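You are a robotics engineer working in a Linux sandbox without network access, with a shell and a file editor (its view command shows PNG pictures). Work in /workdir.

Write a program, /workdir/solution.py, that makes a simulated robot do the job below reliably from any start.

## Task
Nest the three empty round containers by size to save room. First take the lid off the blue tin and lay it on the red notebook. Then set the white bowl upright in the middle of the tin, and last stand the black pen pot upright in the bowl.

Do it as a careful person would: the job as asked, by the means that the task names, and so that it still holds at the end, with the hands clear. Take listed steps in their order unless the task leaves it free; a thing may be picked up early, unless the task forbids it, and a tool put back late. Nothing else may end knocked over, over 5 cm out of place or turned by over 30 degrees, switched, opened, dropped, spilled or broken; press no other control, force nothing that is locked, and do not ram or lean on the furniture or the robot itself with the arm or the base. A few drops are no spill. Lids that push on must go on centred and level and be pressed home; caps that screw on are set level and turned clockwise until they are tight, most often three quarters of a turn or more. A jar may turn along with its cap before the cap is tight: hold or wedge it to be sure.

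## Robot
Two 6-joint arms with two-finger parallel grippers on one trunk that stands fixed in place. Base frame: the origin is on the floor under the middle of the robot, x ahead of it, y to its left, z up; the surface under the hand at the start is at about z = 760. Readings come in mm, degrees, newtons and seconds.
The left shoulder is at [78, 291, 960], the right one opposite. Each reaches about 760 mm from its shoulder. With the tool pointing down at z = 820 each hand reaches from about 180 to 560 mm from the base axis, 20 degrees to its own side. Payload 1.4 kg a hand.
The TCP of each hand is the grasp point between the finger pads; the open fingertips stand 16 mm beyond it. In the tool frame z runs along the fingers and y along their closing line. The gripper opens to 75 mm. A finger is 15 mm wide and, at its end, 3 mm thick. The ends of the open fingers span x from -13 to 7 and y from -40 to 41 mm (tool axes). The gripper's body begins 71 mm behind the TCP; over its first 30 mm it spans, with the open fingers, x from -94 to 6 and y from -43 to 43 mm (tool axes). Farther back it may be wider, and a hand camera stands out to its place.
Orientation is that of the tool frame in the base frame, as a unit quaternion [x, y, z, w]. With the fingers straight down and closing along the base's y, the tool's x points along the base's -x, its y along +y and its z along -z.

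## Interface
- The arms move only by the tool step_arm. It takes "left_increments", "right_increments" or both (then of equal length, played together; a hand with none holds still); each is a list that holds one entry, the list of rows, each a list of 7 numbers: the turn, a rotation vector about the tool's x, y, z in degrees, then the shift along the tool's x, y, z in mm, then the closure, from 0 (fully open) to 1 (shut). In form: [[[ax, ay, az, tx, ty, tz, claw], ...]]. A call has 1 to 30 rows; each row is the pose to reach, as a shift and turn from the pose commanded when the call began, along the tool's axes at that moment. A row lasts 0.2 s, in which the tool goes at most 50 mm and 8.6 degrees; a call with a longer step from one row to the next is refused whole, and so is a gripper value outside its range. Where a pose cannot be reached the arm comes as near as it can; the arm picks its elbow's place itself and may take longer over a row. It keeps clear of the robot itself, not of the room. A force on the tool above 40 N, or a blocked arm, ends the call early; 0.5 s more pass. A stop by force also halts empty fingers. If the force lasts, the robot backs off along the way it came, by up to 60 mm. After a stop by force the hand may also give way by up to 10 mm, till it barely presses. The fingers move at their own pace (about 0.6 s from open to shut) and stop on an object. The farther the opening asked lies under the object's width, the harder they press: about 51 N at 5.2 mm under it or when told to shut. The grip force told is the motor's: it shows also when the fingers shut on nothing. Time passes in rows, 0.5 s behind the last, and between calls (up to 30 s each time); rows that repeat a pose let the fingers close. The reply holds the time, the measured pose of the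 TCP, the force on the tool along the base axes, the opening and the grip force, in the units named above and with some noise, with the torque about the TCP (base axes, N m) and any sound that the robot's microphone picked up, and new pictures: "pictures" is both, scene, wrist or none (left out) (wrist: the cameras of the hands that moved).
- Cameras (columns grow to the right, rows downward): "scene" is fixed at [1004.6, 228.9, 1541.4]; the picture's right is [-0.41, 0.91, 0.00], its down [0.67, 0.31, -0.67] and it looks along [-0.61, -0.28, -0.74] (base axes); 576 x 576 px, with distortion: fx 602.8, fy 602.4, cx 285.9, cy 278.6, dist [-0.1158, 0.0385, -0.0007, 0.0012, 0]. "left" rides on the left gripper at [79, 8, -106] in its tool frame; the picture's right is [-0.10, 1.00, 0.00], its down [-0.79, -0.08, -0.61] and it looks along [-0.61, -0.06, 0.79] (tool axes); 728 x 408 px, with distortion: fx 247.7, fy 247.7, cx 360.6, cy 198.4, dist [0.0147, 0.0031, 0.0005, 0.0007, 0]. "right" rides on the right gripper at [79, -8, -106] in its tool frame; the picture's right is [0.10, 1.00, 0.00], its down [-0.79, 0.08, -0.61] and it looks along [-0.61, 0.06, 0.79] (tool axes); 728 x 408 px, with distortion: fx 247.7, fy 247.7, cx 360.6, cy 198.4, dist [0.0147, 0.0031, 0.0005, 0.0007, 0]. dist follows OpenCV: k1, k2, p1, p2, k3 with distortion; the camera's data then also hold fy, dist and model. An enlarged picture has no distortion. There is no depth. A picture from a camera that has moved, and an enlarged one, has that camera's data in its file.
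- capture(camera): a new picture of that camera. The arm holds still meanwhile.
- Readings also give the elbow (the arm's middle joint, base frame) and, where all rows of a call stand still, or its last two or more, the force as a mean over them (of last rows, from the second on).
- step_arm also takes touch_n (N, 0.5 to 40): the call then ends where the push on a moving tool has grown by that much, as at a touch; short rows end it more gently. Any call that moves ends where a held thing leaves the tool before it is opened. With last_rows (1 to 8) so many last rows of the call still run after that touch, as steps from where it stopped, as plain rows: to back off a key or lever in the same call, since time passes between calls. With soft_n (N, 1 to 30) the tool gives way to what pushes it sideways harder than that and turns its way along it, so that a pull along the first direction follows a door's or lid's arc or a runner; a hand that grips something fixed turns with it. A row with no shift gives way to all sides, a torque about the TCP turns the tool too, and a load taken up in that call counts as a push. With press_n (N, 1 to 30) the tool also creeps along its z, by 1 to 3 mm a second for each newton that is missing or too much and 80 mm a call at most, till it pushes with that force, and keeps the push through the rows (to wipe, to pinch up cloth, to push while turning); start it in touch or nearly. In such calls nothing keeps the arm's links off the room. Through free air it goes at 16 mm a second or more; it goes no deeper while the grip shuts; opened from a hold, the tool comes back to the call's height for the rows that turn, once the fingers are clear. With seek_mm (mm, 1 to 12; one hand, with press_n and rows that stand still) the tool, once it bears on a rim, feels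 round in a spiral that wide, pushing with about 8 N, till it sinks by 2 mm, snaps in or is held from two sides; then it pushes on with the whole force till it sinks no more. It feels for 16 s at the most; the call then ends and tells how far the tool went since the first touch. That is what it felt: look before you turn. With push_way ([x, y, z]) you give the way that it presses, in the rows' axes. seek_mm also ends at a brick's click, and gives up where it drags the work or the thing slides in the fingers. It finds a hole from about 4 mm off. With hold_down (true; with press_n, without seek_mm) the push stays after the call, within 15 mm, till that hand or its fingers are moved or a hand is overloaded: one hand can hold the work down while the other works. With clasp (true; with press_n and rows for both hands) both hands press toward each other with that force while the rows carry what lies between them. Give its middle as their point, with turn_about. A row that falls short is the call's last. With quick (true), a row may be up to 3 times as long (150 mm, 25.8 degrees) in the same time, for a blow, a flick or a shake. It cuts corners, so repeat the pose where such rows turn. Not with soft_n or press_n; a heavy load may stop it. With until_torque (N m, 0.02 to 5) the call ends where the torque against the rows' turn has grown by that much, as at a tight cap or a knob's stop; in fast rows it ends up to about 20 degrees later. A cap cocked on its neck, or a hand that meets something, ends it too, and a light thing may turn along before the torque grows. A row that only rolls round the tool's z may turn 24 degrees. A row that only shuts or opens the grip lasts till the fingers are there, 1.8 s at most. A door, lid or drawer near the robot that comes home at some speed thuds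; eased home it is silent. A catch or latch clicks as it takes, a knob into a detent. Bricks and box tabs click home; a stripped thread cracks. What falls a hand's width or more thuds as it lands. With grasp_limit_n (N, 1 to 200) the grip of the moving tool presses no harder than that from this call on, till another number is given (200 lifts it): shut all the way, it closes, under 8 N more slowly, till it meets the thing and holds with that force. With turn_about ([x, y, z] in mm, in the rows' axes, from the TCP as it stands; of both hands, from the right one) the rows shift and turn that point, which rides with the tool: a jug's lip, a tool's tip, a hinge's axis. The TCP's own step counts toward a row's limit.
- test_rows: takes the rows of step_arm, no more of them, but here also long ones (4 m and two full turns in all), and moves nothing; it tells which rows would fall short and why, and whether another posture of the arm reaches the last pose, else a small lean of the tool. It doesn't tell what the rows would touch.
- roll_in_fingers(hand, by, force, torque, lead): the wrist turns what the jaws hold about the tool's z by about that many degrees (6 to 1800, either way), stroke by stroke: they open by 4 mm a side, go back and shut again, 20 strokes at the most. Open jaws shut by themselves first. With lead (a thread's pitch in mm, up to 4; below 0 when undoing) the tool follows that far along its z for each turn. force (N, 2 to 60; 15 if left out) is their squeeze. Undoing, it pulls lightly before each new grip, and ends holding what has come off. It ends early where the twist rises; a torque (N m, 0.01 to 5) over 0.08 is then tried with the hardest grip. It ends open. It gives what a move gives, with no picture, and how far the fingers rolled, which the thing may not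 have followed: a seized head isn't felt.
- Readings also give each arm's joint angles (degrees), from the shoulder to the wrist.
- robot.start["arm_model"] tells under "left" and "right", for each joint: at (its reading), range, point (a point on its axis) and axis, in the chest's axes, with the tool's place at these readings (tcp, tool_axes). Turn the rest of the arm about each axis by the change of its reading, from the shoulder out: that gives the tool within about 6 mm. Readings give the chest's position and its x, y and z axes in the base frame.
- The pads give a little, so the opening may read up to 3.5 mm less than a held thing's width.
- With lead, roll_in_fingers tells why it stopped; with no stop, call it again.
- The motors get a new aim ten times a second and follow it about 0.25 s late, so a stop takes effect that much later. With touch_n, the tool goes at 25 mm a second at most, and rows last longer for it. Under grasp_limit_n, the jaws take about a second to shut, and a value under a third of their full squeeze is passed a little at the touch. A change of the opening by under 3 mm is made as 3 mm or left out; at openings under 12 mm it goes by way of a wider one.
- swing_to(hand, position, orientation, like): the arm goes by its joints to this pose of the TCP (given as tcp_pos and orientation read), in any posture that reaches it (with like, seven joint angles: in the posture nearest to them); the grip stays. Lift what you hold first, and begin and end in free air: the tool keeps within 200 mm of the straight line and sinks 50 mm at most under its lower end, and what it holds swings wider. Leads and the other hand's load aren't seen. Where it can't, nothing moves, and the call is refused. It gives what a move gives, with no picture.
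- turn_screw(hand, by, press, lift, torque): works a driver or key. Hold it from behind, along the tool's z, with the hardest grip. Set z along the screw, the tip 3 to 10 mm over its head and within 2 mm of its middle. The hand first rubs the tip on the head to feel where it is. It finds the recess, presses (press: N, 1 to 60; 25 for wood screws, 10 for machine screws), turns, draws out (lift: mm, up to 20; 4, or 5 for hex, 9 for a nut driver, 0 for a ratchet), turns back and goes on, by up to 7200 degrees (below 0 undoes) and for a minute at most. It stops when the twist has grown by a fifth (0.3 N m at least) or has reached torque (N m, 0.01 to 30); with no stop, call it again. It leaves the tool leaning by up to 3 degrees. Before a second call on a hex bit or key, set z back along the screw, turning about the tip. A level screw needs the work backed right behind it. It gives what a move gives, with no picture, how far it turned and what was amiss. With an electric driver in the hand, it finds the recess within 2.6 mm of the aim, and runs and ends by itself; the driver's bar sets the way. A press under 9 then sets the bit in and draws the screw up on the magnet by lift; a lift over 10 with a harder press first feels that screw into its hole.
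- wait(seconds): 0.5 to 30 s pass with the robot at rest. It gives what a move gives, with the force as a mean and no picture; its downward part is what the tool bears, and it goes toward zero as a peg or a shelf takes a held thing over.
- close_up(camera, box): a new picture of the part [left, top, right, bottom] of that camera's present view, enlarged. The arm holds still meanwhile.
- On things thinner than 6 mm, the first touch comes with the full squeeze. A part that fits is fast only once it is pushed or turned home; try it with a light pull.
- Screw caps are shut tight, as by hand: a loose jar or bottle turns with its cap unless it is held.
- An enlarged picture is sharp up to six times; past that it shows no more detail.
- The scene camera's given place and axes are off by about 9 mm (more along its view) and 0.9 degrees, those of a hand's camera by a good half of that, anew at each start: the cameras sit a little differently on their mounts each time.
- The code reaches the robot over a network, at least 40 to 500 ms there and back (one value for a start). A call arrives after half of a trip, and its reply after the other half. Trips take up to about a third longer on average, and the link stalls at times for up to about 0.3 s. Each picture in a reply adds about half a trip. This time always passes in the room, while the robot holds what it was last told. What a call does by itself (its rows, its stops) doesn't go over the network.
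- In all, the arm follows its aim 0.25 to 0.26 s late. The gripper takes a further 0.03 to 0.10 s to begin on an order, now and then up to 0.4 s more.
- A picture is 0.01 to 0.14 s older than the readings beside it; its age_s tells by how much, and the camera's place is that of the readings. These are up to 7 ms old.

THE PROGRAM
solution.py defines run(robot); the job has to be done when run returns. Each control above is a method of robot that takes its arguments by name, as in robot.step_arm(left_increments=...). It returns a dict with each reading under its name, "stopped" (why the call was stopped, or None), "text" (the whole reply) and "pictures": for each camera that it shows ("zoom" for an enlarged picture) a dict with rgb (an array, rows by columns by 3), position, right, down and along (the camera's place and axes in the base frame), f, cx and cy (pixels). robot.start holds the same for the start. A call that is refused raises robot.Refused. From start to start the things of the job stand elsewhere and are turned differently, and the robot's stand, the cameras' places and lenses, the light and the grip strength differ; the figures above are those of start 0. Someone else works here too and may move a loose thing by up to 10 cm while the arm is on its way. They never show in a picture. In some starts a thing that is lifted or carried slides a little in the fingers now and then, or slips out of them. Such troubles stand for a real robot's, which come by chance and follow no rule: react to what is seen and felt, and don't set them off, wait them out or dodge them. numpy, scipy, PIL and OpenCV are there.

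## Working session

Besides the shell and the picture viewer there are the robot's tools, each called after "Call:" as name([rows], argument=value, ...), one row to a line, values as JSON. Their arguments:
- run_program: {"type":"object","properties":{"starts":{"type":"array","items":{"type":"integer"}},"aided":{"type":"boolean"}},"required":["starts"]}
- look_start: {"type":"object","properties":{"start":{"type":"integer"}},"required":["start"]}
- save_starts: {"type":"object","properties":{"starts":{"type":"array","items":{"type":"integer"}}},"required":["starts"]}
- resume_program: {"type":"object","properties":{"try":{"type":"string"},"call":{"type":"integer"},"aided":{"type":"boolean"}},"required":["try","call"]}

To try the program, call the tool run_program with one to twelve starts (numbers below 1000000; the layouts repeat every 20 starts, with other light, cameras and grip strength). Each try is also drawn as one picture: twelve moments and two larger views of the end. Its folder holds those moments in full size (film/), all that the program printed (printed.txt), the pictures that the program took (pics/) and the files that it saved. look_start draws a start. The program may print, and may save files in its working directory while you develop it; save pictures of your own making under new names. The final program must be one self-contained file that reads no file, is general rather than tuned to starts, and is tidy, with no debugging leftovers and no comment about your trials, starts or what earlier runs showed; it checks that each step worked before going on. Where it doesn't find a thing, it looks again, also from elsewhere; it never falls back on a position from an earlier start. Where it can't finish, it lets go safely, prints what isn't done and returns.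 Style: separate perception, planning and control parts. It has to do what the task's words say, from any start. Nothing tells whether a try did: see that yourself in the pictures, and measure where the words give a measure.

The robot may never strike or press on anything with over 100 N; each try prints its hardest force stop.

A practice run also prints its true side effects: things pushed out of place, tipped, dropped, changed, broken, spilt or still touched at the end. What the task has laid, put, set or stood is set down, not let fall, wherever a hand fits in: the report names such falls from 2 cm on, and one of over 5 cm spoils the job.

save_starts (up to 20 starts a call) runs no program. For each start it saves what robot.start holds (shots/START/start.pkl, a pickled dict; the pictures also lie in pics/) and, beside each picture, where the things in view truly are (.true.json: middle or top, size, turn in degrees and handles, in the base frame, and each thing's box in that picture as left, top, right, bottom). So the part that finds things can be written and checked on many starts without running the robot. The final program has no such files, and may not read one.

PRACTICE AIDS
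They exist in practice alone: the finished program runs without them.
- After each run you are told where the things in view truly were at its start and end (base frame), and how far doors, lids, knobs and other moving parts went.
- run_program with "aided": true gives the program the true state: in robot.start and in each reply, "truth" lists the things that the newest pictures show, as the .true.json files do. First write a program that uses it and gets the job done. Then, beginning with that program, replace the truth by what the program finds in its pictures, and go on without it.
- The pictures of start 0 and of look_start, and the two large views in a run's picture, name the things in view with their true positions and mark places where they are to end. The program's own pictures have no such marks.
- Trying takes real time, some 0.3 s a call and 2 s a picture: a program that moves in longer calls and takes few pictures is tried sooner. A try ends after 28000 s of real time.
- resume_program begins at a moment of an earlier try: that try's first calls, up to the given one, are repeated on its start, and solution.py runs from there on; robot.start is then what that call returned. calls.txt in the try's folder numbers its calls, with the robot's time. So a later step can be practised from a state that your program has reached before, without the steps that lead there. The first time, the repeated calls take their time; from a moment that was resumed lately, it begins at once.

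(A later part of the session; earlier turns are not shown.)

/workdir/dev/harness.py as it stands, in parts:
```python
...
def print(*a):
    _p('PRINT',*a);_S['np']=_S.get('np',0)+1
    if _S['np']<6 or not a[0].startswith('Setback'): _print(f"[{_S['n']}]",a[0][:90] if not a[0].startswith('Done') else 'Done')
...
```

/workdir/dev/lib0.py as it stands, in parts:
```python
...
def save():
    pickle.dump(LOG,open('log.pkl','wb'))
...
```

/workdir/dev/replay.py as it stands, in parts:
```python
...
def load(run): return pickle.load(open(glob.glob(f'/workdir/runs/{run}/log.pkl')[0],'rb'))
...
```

Call:
run_program(starts=[180,181,182,183,184,185,186,187,188,189])

```text
start 180: the program ran to its end; ended at 255 s after 164 calls; force stops 0; side effects: none; picture: runs/036_start180/film.png
truly, at the start (base frame, mm): notions tin middle [476.0, -37.0, 785.0], turned -135.0 degrees; notebook middle [269.0, -152.0, 766.0], turned 132.0 degrees; button bowl middle [635.0, 177.0, 794.0], turned 34.0 degrees; pen pot middle [745.0, -80.0, 809.0], turned -43.0 degrees; button bowl top [635.0, 177.0, 768.0], turned 34.0 degrees; lid middle [476.0, -37.0, 813.0], turned -135.0 degrees
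truly, at the end (base frame, mm): notions tin middle [475.0, -37.0, 785.0], turned -135.0 degrees; notebook middle [269.0, -152.0, 766.0], turned 132.0 degrees; button bowl middle [474.0, -36.0, 801.0], turned 13.0 degrees; pen pot middle [474.0, -36.0, 830.0], turned -14.0 degrees; button bowl top [474.0, -36.0, 775.0], turned 13.0 degrees; clear ruler middle [322.0, -596.0, 762.0], turned 121.0 degrees; pattern paper middle [393.0, -646.0, 760.0], its own corners [[226.0, -368.0, 762.0], [199.0, -902.0, 761.0], [557.0, -923.0, 768.0], [582.0, -389.0, 764.0]], 100% lying open; lid middle [270.0, -148.0, 790.0], turned -105.0 degrees
Setback: the bowl is not where it was.
Done: the lid lies on the notebook, the bowl stands in the tin and the pen pot in the bowl.

start 181: the program ran to its end; ended at 247 s after 144 calls; force stops 0; side effects: none; picture: runs/036_start181/film.png
truly, at the start (base frame, mm): notions tin middle [513.0, -90.0, 785.0], turned -90.0 degrees; notebook middle [364.0, -330.0, 766.0], turned -32.0 degrees; button bowl middle [423.0, 229.0, 794.0], turned 8.0 degrees; pen pot middle [700.0, 4.0, 809.0], turned -5.0 degrees; button bowl top [423.0, 229.0, 768.0], turned 8.0 degrees; lid middle [513.0, -90.0, 813.0], turned -90.0 degrees
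truly, at the end (base frame, mm): notions tin middle [512.0, -90.0, 785.0], turned -90.0 degrees; notebook middle [364.0, -330.0, 766.0], turned -32.0 degrees; button bowl middle [512.0, -90.0, 801.0], turned -10.0 degrees; pen pot middle [512.0, -90.0, 830.0], turned -16.0 degrees; button bowl top [512.0, -90.0, 775.0], turned -10.0 degrees; lid middle [372.0, -330.0, 790.0], turned -120.0 degrees
Setback: the bowl is not where it was.
Done: the lid lies on the notebook, the bowl stands in the tin and the pen pot in the bowl.

start 182: the program ran to its end; ended at 247 s after 127 calls; force stops 0; side effects: none; picture: runs/036_start182/film.png
truly, at the start (base frame, mm): notions tin middle [511.0, -73.0, 785.0], turned -135.0 degrees; notebook middle [329.0, -288.0, 767.0], turned -165.0 degrees; button bowl middle [733.0, 98.0, 794.0], turned -100.0 degrees; pen pot middle [721.0, -136.0, 809.0], turned -144.0 degrees; button bowl top [733.0, 98.0, 768.0], turned -100.0 degrees; lid middle [511.0, -73.0, 813.0], turned -135.0 degrees
truly, at the end (base frame, mm): notions tin middle [511.0, -72.0, 785.0], turned -135.0 degrees; notebook middle [329.0, -288.0, 766.0], turned -165.0 degrees; button bowl middle [510.0, -69.0, 801.0], turned -113.0 degrees; pen pot middle [510.0, -69.0, 830.0], turned -130.0 degrees; button bowl top [510.0, -69.0, 775.0], turned -113.0 degrees; lid middle [327.0, -288.0, 790.0], turned -128.0 degrees; clear ruler middle [357.0, -632.0, 762.0], turned 122.0 degrees; pattern paper middle [429.0, -681.0, 760.0], its own corners [[261.0, -403.0, 761.0], [235.0, -938.0, 761.0], [593.0, -958.0, 768.0], [617.0, -424.0, 764.0]], 100% lying open
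Done: the lid lies on the notebook, the bowl stands in the tin and the pen pot in the bowl.

start 183: the program ran to its end; ended at 243 s after 138 calls; force stops 0; side effects: none; picture: runs/036_start183/film.png
truly, at the start (base frame, mm): notions tin middle [405.0, -108.0, 785.0], turned -135.0 degrees; notebook middle [287.0, -335.0, 767.0], turned 38.0 degrees; button bowl middle [588.0, 145.0, 794.0], turned -166.0 degrees; pen pot middle [669.0, -199.0, 809.0], turned 18.0 degrees; button bowl top [588.0, 145.0, 768.0], turned -166.0 degrees; lid middle [405.0, -108.0, 813.0], turned -135.0 degrees
truly, at the end (base frame, mm): notions tin middle [405.0, -108.0, 785.0], turned -135.0 degrees; notebook middle [287.0, -335.0, 766.0], turned 38.0 degrees; button bowl middle [402.0, -107.0, 801.0], turned 164.0 degrees; pen pot middle [402.0, -107.0, 830.0], turned 18.0 degrees; button bowl top [402.0, -107.0, 775.0], turned 164.0 degrees; lid middle [290.0, -332.0, 790.0], turned 158.0 degrees; clear ruler middle [251.0, -667.0, 762.0], turned 121.0 degrees; pattern paper middle [323.0, -717.0, 760.0], its own corners [[155.0, -439.0, 762.0], [128.0, -973.0, 761.0], [487.0, -994.0, 768.0], [511.0, -460.0, 764.0]], 100% lying open
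Setback: the bowl is not where it was.
Done: the lid lies on the notebook, the bowl stands in the tin and the pen pot in the bowl.

start 184: the program ran to its end; ended at 457 s after 223 calls; force stops 0; side effects: none; picture: runs/036_start184/film.png
truly, at the start (base frame, mm): notions tin middle [476.0, -37.0, 785.0], turned -135.0 degrees; notebook middle [395.0, -276.0, 767.0], turned -15.0 degrees; button bowl middle [686.0, 183.0, 794.0], turned -158.0 degrees; pen pot middle [674.0, -183.0, 809.0], turned 138.0 degrees; button bowl top [686.0, 183.0, 768.0], turned -158.0 degrees; lid middle [476.0, -37.0, 813.0], turned -135.0 degrees
truly, at the end (base frame, mm): notions tin middle [475.0, -37.0, 785.0], turned -135.0 degrees; notebook middle [395.0, -276.0, 766.0], turned -15.0 degrees; button bowl middle [475.0, -37.0, 801.0], turned 157.0 degrees; pen pot middle [475.0, -37.0, 830.0], turned -163.0 degrees; button bowl top [475.0, -37.0, 775.0], turned 157.0 degrees; clear ruler middle [322.0, -596.0, 762.0], turned 121.0 degrees; lid middle [400.0, -280.0, 790.0], turned -165.0 degrees; pattern paper middle [393.0, -646.0, 760.0], its own corners [[226.0, -368.0, 762.0], [199.0, -902.0, 761.0], [557.0, -923.0, 768.0], [582.0, -389.0, 764.0]], 100% lying open
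Setback: the pen pot is not where it was.
Setback: the right arm stopped: stopped in row 21 (right hand): the held thing left the tool; the commanded pose is now the measured one.
Setback: the pen pot is no longer in the hand.
Setback: the right arm stopped: stopped in row 8 (right hand): the held thing left the tool; the commanded pose is now the measured one.
Setback: the pen pot is no longer in the hand.
Done: the lid lies on the notebook, the bowl stands in the tin and the pen pot in the bowl.

start 185: the program ran to its end; ended at 198 s after 123 calls; force stops 0; side effects: none; picture: runs/036_start185/film.png
truly, at the start (base frame, mm): notions tin middle [405.0, -108.0, 785.0], turned -135.0 degrees; notebook middle [288.0, -308.0, 766.0], turned -111.0 degrees; button bowl middle [542.0, 150.0, 794.0], turned -103.0 degrees; pen pot middle [640.0, -100.0, 809.0], turned 27.0 degrees; button bowl top [542.0, 150.0, 768.0], turned -103.0 degrees; lid middle [405.0, -108.0, 813.0], turned -135.0 degrees
truly, at the end (base frame, mm): notions tin middle [404.0, -108.0, 785.0], turned -135.0 degrees; notebook middle [289.0, -308.0, 766.0], turned -111.0 degrees; button bowl middle [405.0, -108.0, 801.0], turned -141.0 degrees; pen pot middle [405.0, -108.0, 830.0], turned 36.0 degrees; button bowl top [405.0, -108.0, 775.0], turned -141.0 degrees; lid middle [292.0, -316.0, 790.0], turned -135.0 degrees; clear ruler middle [251.0, -667.0, 762.0], turned 121.0 degrees; pattern paper middle [323.0, -717.0, 760.0], its own corners [[155.0, -439.0, 762.0], [128.0, -973.0, 761.0], [487.0, -994.0, 768.0], [511.0, -460.0, 764.0]], 100% lying open
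Done: the lid lies on the notebook, the bowl stands in the tin and the pen pot in the bowl.

start 186: the program ran to its end; ended at 258 s after 151 calls; force stops 0; side effects: none; picture: runs/036_start186/film.png
truly, at the start (base frame, mm): notions tin middle [476.0, -37.0, 785.0], turned -135.0 degrees; notebook middle [282.0, -337.0, 767.0], turned -122.0 degrees; button bowl middle [638.0, 214.0, 794.0], turned -135.0 degrees; pen pot middle [721.0, -109.0, 809.0], turned -29.0 degrees; button bowl top [638.0, 214.0, 768.0], turned -135.0 degrees; clear ruler middle [322.0, -596.0, 762.0], turned 121.0 degrees; lid middle [476.0, -37.0, 813.0], turned -135.0 degrees; pattern paper middle [393.0, -646.0, 760.0], its own corners [[226.0, -368.0, 760.0], [199.0, -902.0, 761.0], [557.0, -923.0, 768.0], [582.0, -389.0, 764.0]], 100% lying open
truly, at the end (base frame, mm): notions tin middle [475.0, -37.0, 785.0], turned -135.0 degrees; notebook middle [282.0, -337.0, 766.0], turned -122.0 degrees; button bowl middle [474.0, -38.0, 801.0], turned -165.0 degrees; pen pot middle [474.0, -38.0, 830.0], turned -7.0 degrees; button bowl top [474.0, -38.0, 775.0], turned -165.0 degrees; lid middle [286.0, -338.0, 790.0], turned 143.0 degrees; clear ruler middle [322.0, -596.0, 762.0], turned 121.0 degrees; pattern paper middle [393.0, -646.0, 760.0], its own corners [[226.0, -368.0, 760.0], [199.0, -902.0, 761.0], [557.0, -923.0, 768.0], [582.0, -389.0, 764.0]], 100% lying open
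Setback: the bowl is not where it was.
Done: the lid lies on the notebook, the bowl stands in the tin and the pen pot in the bowl.

start 187: the program ran to its end; ended at 262 s after 146 calls; force stops 0; side effects: none; picture: runs/036_start187/film.png
truly, at the start (base frame, mm): notions tin middle [476.0, -108.0, 785.0], turned -135.0 degrees; notebook middle [318.0, -326.0, 767.0], turned -35.0 degrees; button bowl middle [687.0, -11.0, 794.0], turned 48.0 degrees; pen pot middle [718.0, -257.0, 809.0], turned -51.0 degrees; button bowl top [687.0, -11.0, 768.0], turned 48.0 degrees; lid middle [476.0, -108.0, 813.0], turned -135.0 degrees
truly, at the end (base frame, mm): notions tin middle [475.0, -108.0, 785.0], turned -135.0 degrees; notebook middle [318.0, -326.0, 766.0], turned -35.0 degrees; button bowl middle [475.0, -110.0, 801.0], turned 38.0 degrees; pen pot middle [475.0, -110.0, 830.0], turned -29.0 degrees; lid middle [327.0, -315.0, 790.0], turned 165.0 degrees; clear ruler middle [322.0, -667.0, 762.0], turned 121.0 degrees; pattern paper middle [393.0, -717.0, 760.0], its own corners [[226.0, -439.0, 762.0], [199.0, -973.0, 761.0], [557.0, -994.0, 768.0], [582.0, -460.0, 764.0]], 100% lying open
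Setback: the bowl is not where it was.
Done: the lid lies on the notebook, the bowl stands in the tin and the pen pot in the bowl.

start 188: the program ran to its end; ended at 204 s after 120 calls; force stops 0; side effects: none; picture: runs/036_start188/film.png
truly, at the start (base frame, mm): notions tin middle [440.0, -73.0, 785.0], turned -135.0 degrees; notebook middle [283.0, -310.0, 767.0], turned -39.0 degrees; button bowl middle [618.0, 126.0, 794.0], turned -13.0 degrees; pen pot middle [606.0, -155.0, 809.0], turned -70.0 degrees; button bowl top [618.0, 126.0, 768.0], turned -13.0 degrees; clear ruler middle [286.0, -632.0, 762.0], turned 121.0 degrees; lid middle [440.0, -73.0, 813.0], turned -135.0 degrees; pattern paper middle [358.0, -681.0, 760.0], its own corners [[191.0, -404.0, 762.0], [164.0, -938.0, 761.0], [522.0, -959.0, 768.0], [546.0, -425.0, 764.0]], 100% lying open
truly, at the end (base frame, mm): notions tin middle [440.0, -72.0, 785.0], turned -135.0 degrees; notebook middle [283.0, -310.0, 766.0], turned -39.0 degrees; button bowl middle [439.0, -73.0, 801.0], turned -34.0 degrees; pen pot middle [439.0, -73.0, 830.0], turned -47.0 degrees; button bowl top [439.0, -73.0, 775.0], turned -34.0 degrees; lid middle [285.0, -310.0, 790.0], turned 149.0 degrees; clear ruler middle [286.0, -632.0, 762.0], turned 121.0 degrees; pattern paper middle [358.0, -681.0, 760.0], its own corners [[191.0, -404.0, 762.0], [164.0, -938.0, 761.0], [522.0, -959.0, 768.0], [546.0, -425.0, 764.0]], 100% lying open
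Done: the lid lies on the notebook, the bowl stands in the tin and the pen pot in the bowl.

start 189: the program ran to its end; ended at 183 s after 119 calls; force stops 0; side effects: none; picture: runs/036_start189/film.png
truly, at the start (base frame, mm): notions tin middle [513.0, -190.0, 785.0], turned -90.0 degrees; notebook middle [552.0, -488.0, 766.0], turned -52.0 degrees; button bowl middle [435.0, 63.0, 794.0], turned 22.0 degrees; pen pot middle [667.0, 64.0, 809.0], turned -106.0 degrees; button bowl top [435.0, 63.0, 768.0], turned 22.0 degrees; lid middle [513.0, -190.0, 813.0], turned -90.0 degrees
truly, at the end (base frame, mm): notions tin middle [512.0, -190.0, 785.0], turned -90.0 degrees; notebook middle [552.0, -488.0, 766.0], turned -52.0 degrees; button bowl middle [513.0, -191.0, 801.0], turned -25.0 degrees; pen pot middle [513.0, -191.0, 830.0], turned -142.0 degrees; button bowl top [513.0, -191.0, 775.0], turned -25.0 degrees; lid middle [553.0, -493.0, 790.0], turned -120.0 degrees
Done: the lid lies on the notebook, the bowl stands in the tin and the pen pot in the bowl.
```

View /workdir/runs/036_start184/film.png

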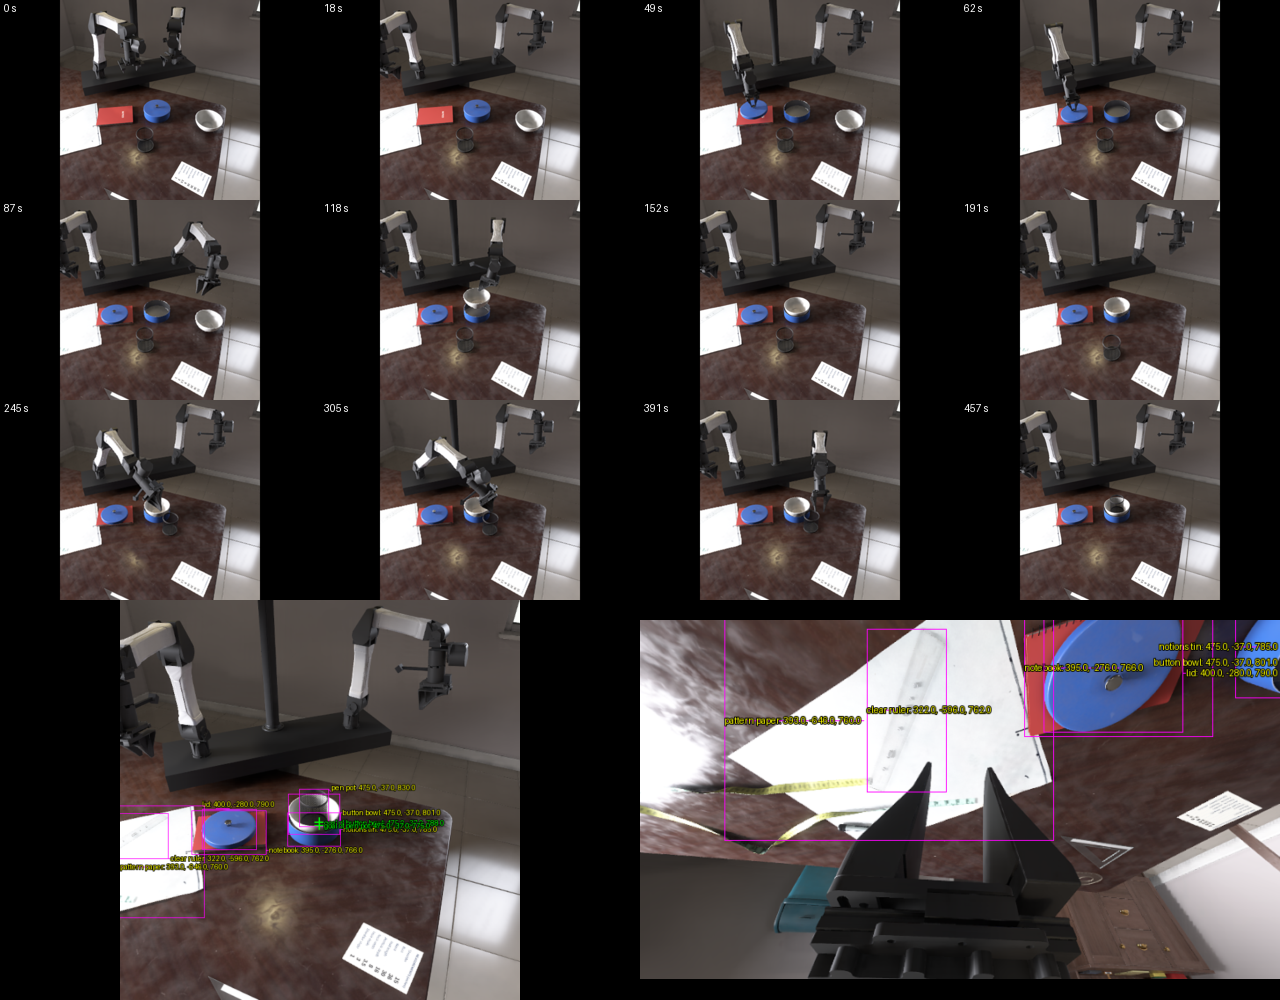

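```bash
cd /workdir; python3 - <<'E'
import glob,json,numpy as np
from PIL import Image,ImageDraw
M=Image.new('RGB',(5*310,2*310))
mid={180:(380,-95),181:(440,-210),182:(420,-180),183:(345,-220),184:(435,-155),185:(345,-210),186:(380,-190),187:(400,-215),188:(360,-190),189:(530,-340)}
for i,s in enumerate(mid):
    f=sorted(glob.glob(f'runs/036_start{s}/pics/*_scene.png'))[-1];im=Image.open(f).convert('RGB');d=json.load(open(f[:-3]+'json'))
    p=np.array([*mid[s],800.])-d['position'];z=p@d['along'];u=d['cx']+d['f']*(p@d['right'])/z;v=d['cy']+d['f']*(p@d['down'])/z;h=290*d['f']/z
    M.paste(im.crop((int(u-h),int(v-h),int(u+h),int(v+h))).resize((310,310),Image.LANCZOS),(310*(i%5),310*(i//5)));ImageDraw.Draw(M).text((310*(i%5)+4,310*(i//5)+4),str(s),fill=(255,255,0))
M.save('/tmp/ends.png')
import ast,re
src=open('solution.py').read();t=ast.parse(src)
names=[n.name for n in ast.walk(t) if isinstance(n,(ast.FunctionDef,ast.ClassDef))]+[x.id for n in t.body if isinstance(n,ast.Assign) for y in n.targets for x in ast.walk(y) if isinstance(x,ast.Name)]
print('unused:',[n for n in set(names) if not n.startswith('__') and len(re.findall(r'\b'+n+r'\b',src))<2])
print('imports:',[ast.unparse(n) for n in ast.walk(t) if isinstance(n,(ast.Import,ast.ImportFrom))])
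E
cmp solution.py runs/036_start189/solution.py && cmp solution.py runs/035_start170/solution.py && echo same file as tried; grep -nE "^\s*#" solution.py | grep -v "=====" ; grep -nE "pickle|truth|open\(|imwrite|imread|sleep" solution.py
```

```text
unused: []
imports: ['from dataclasses import dataclass, field, replace', 'import cv2', 'import numpy as np', 'from scipy import linalg, ndimage', 'from scipy.spatial.transform import Rotation']
same file as tried
22:# Geometry
109:# The things
190:# Perception
822:# Planning
1188:# Control
```

View /tmp/ends.png

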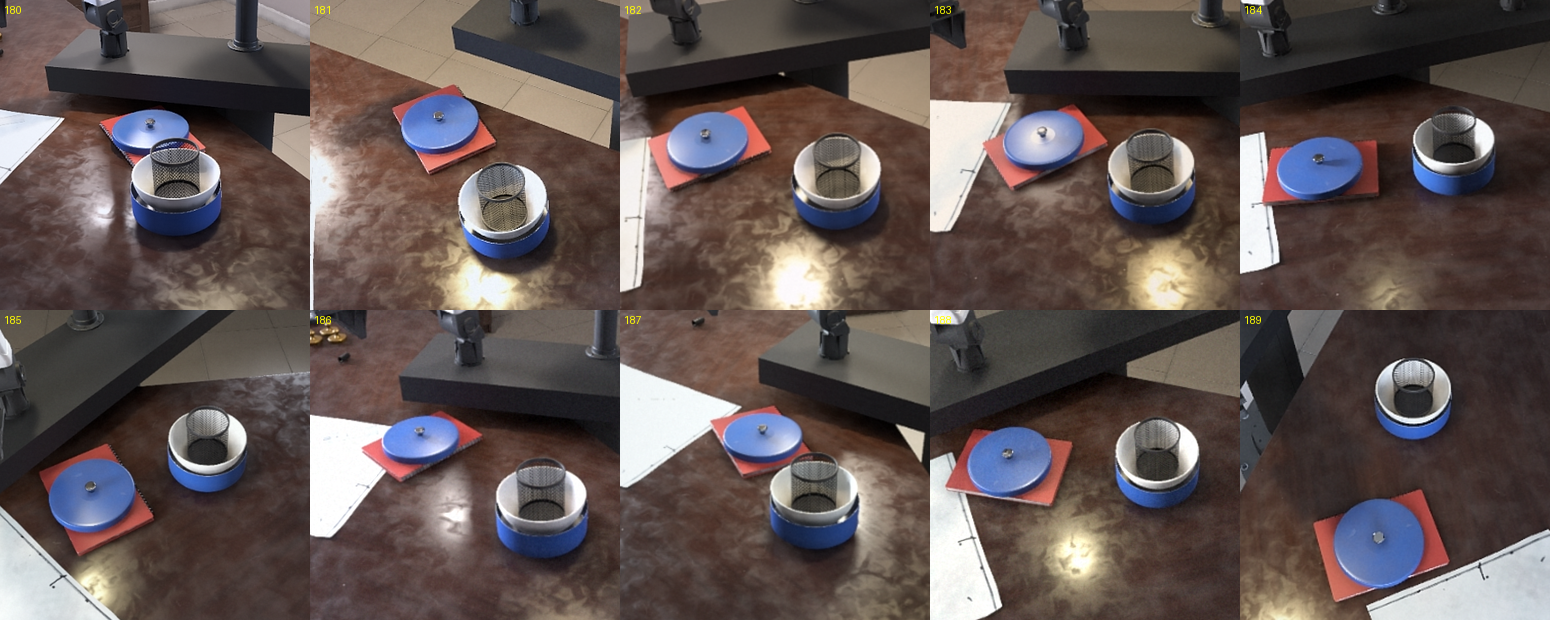

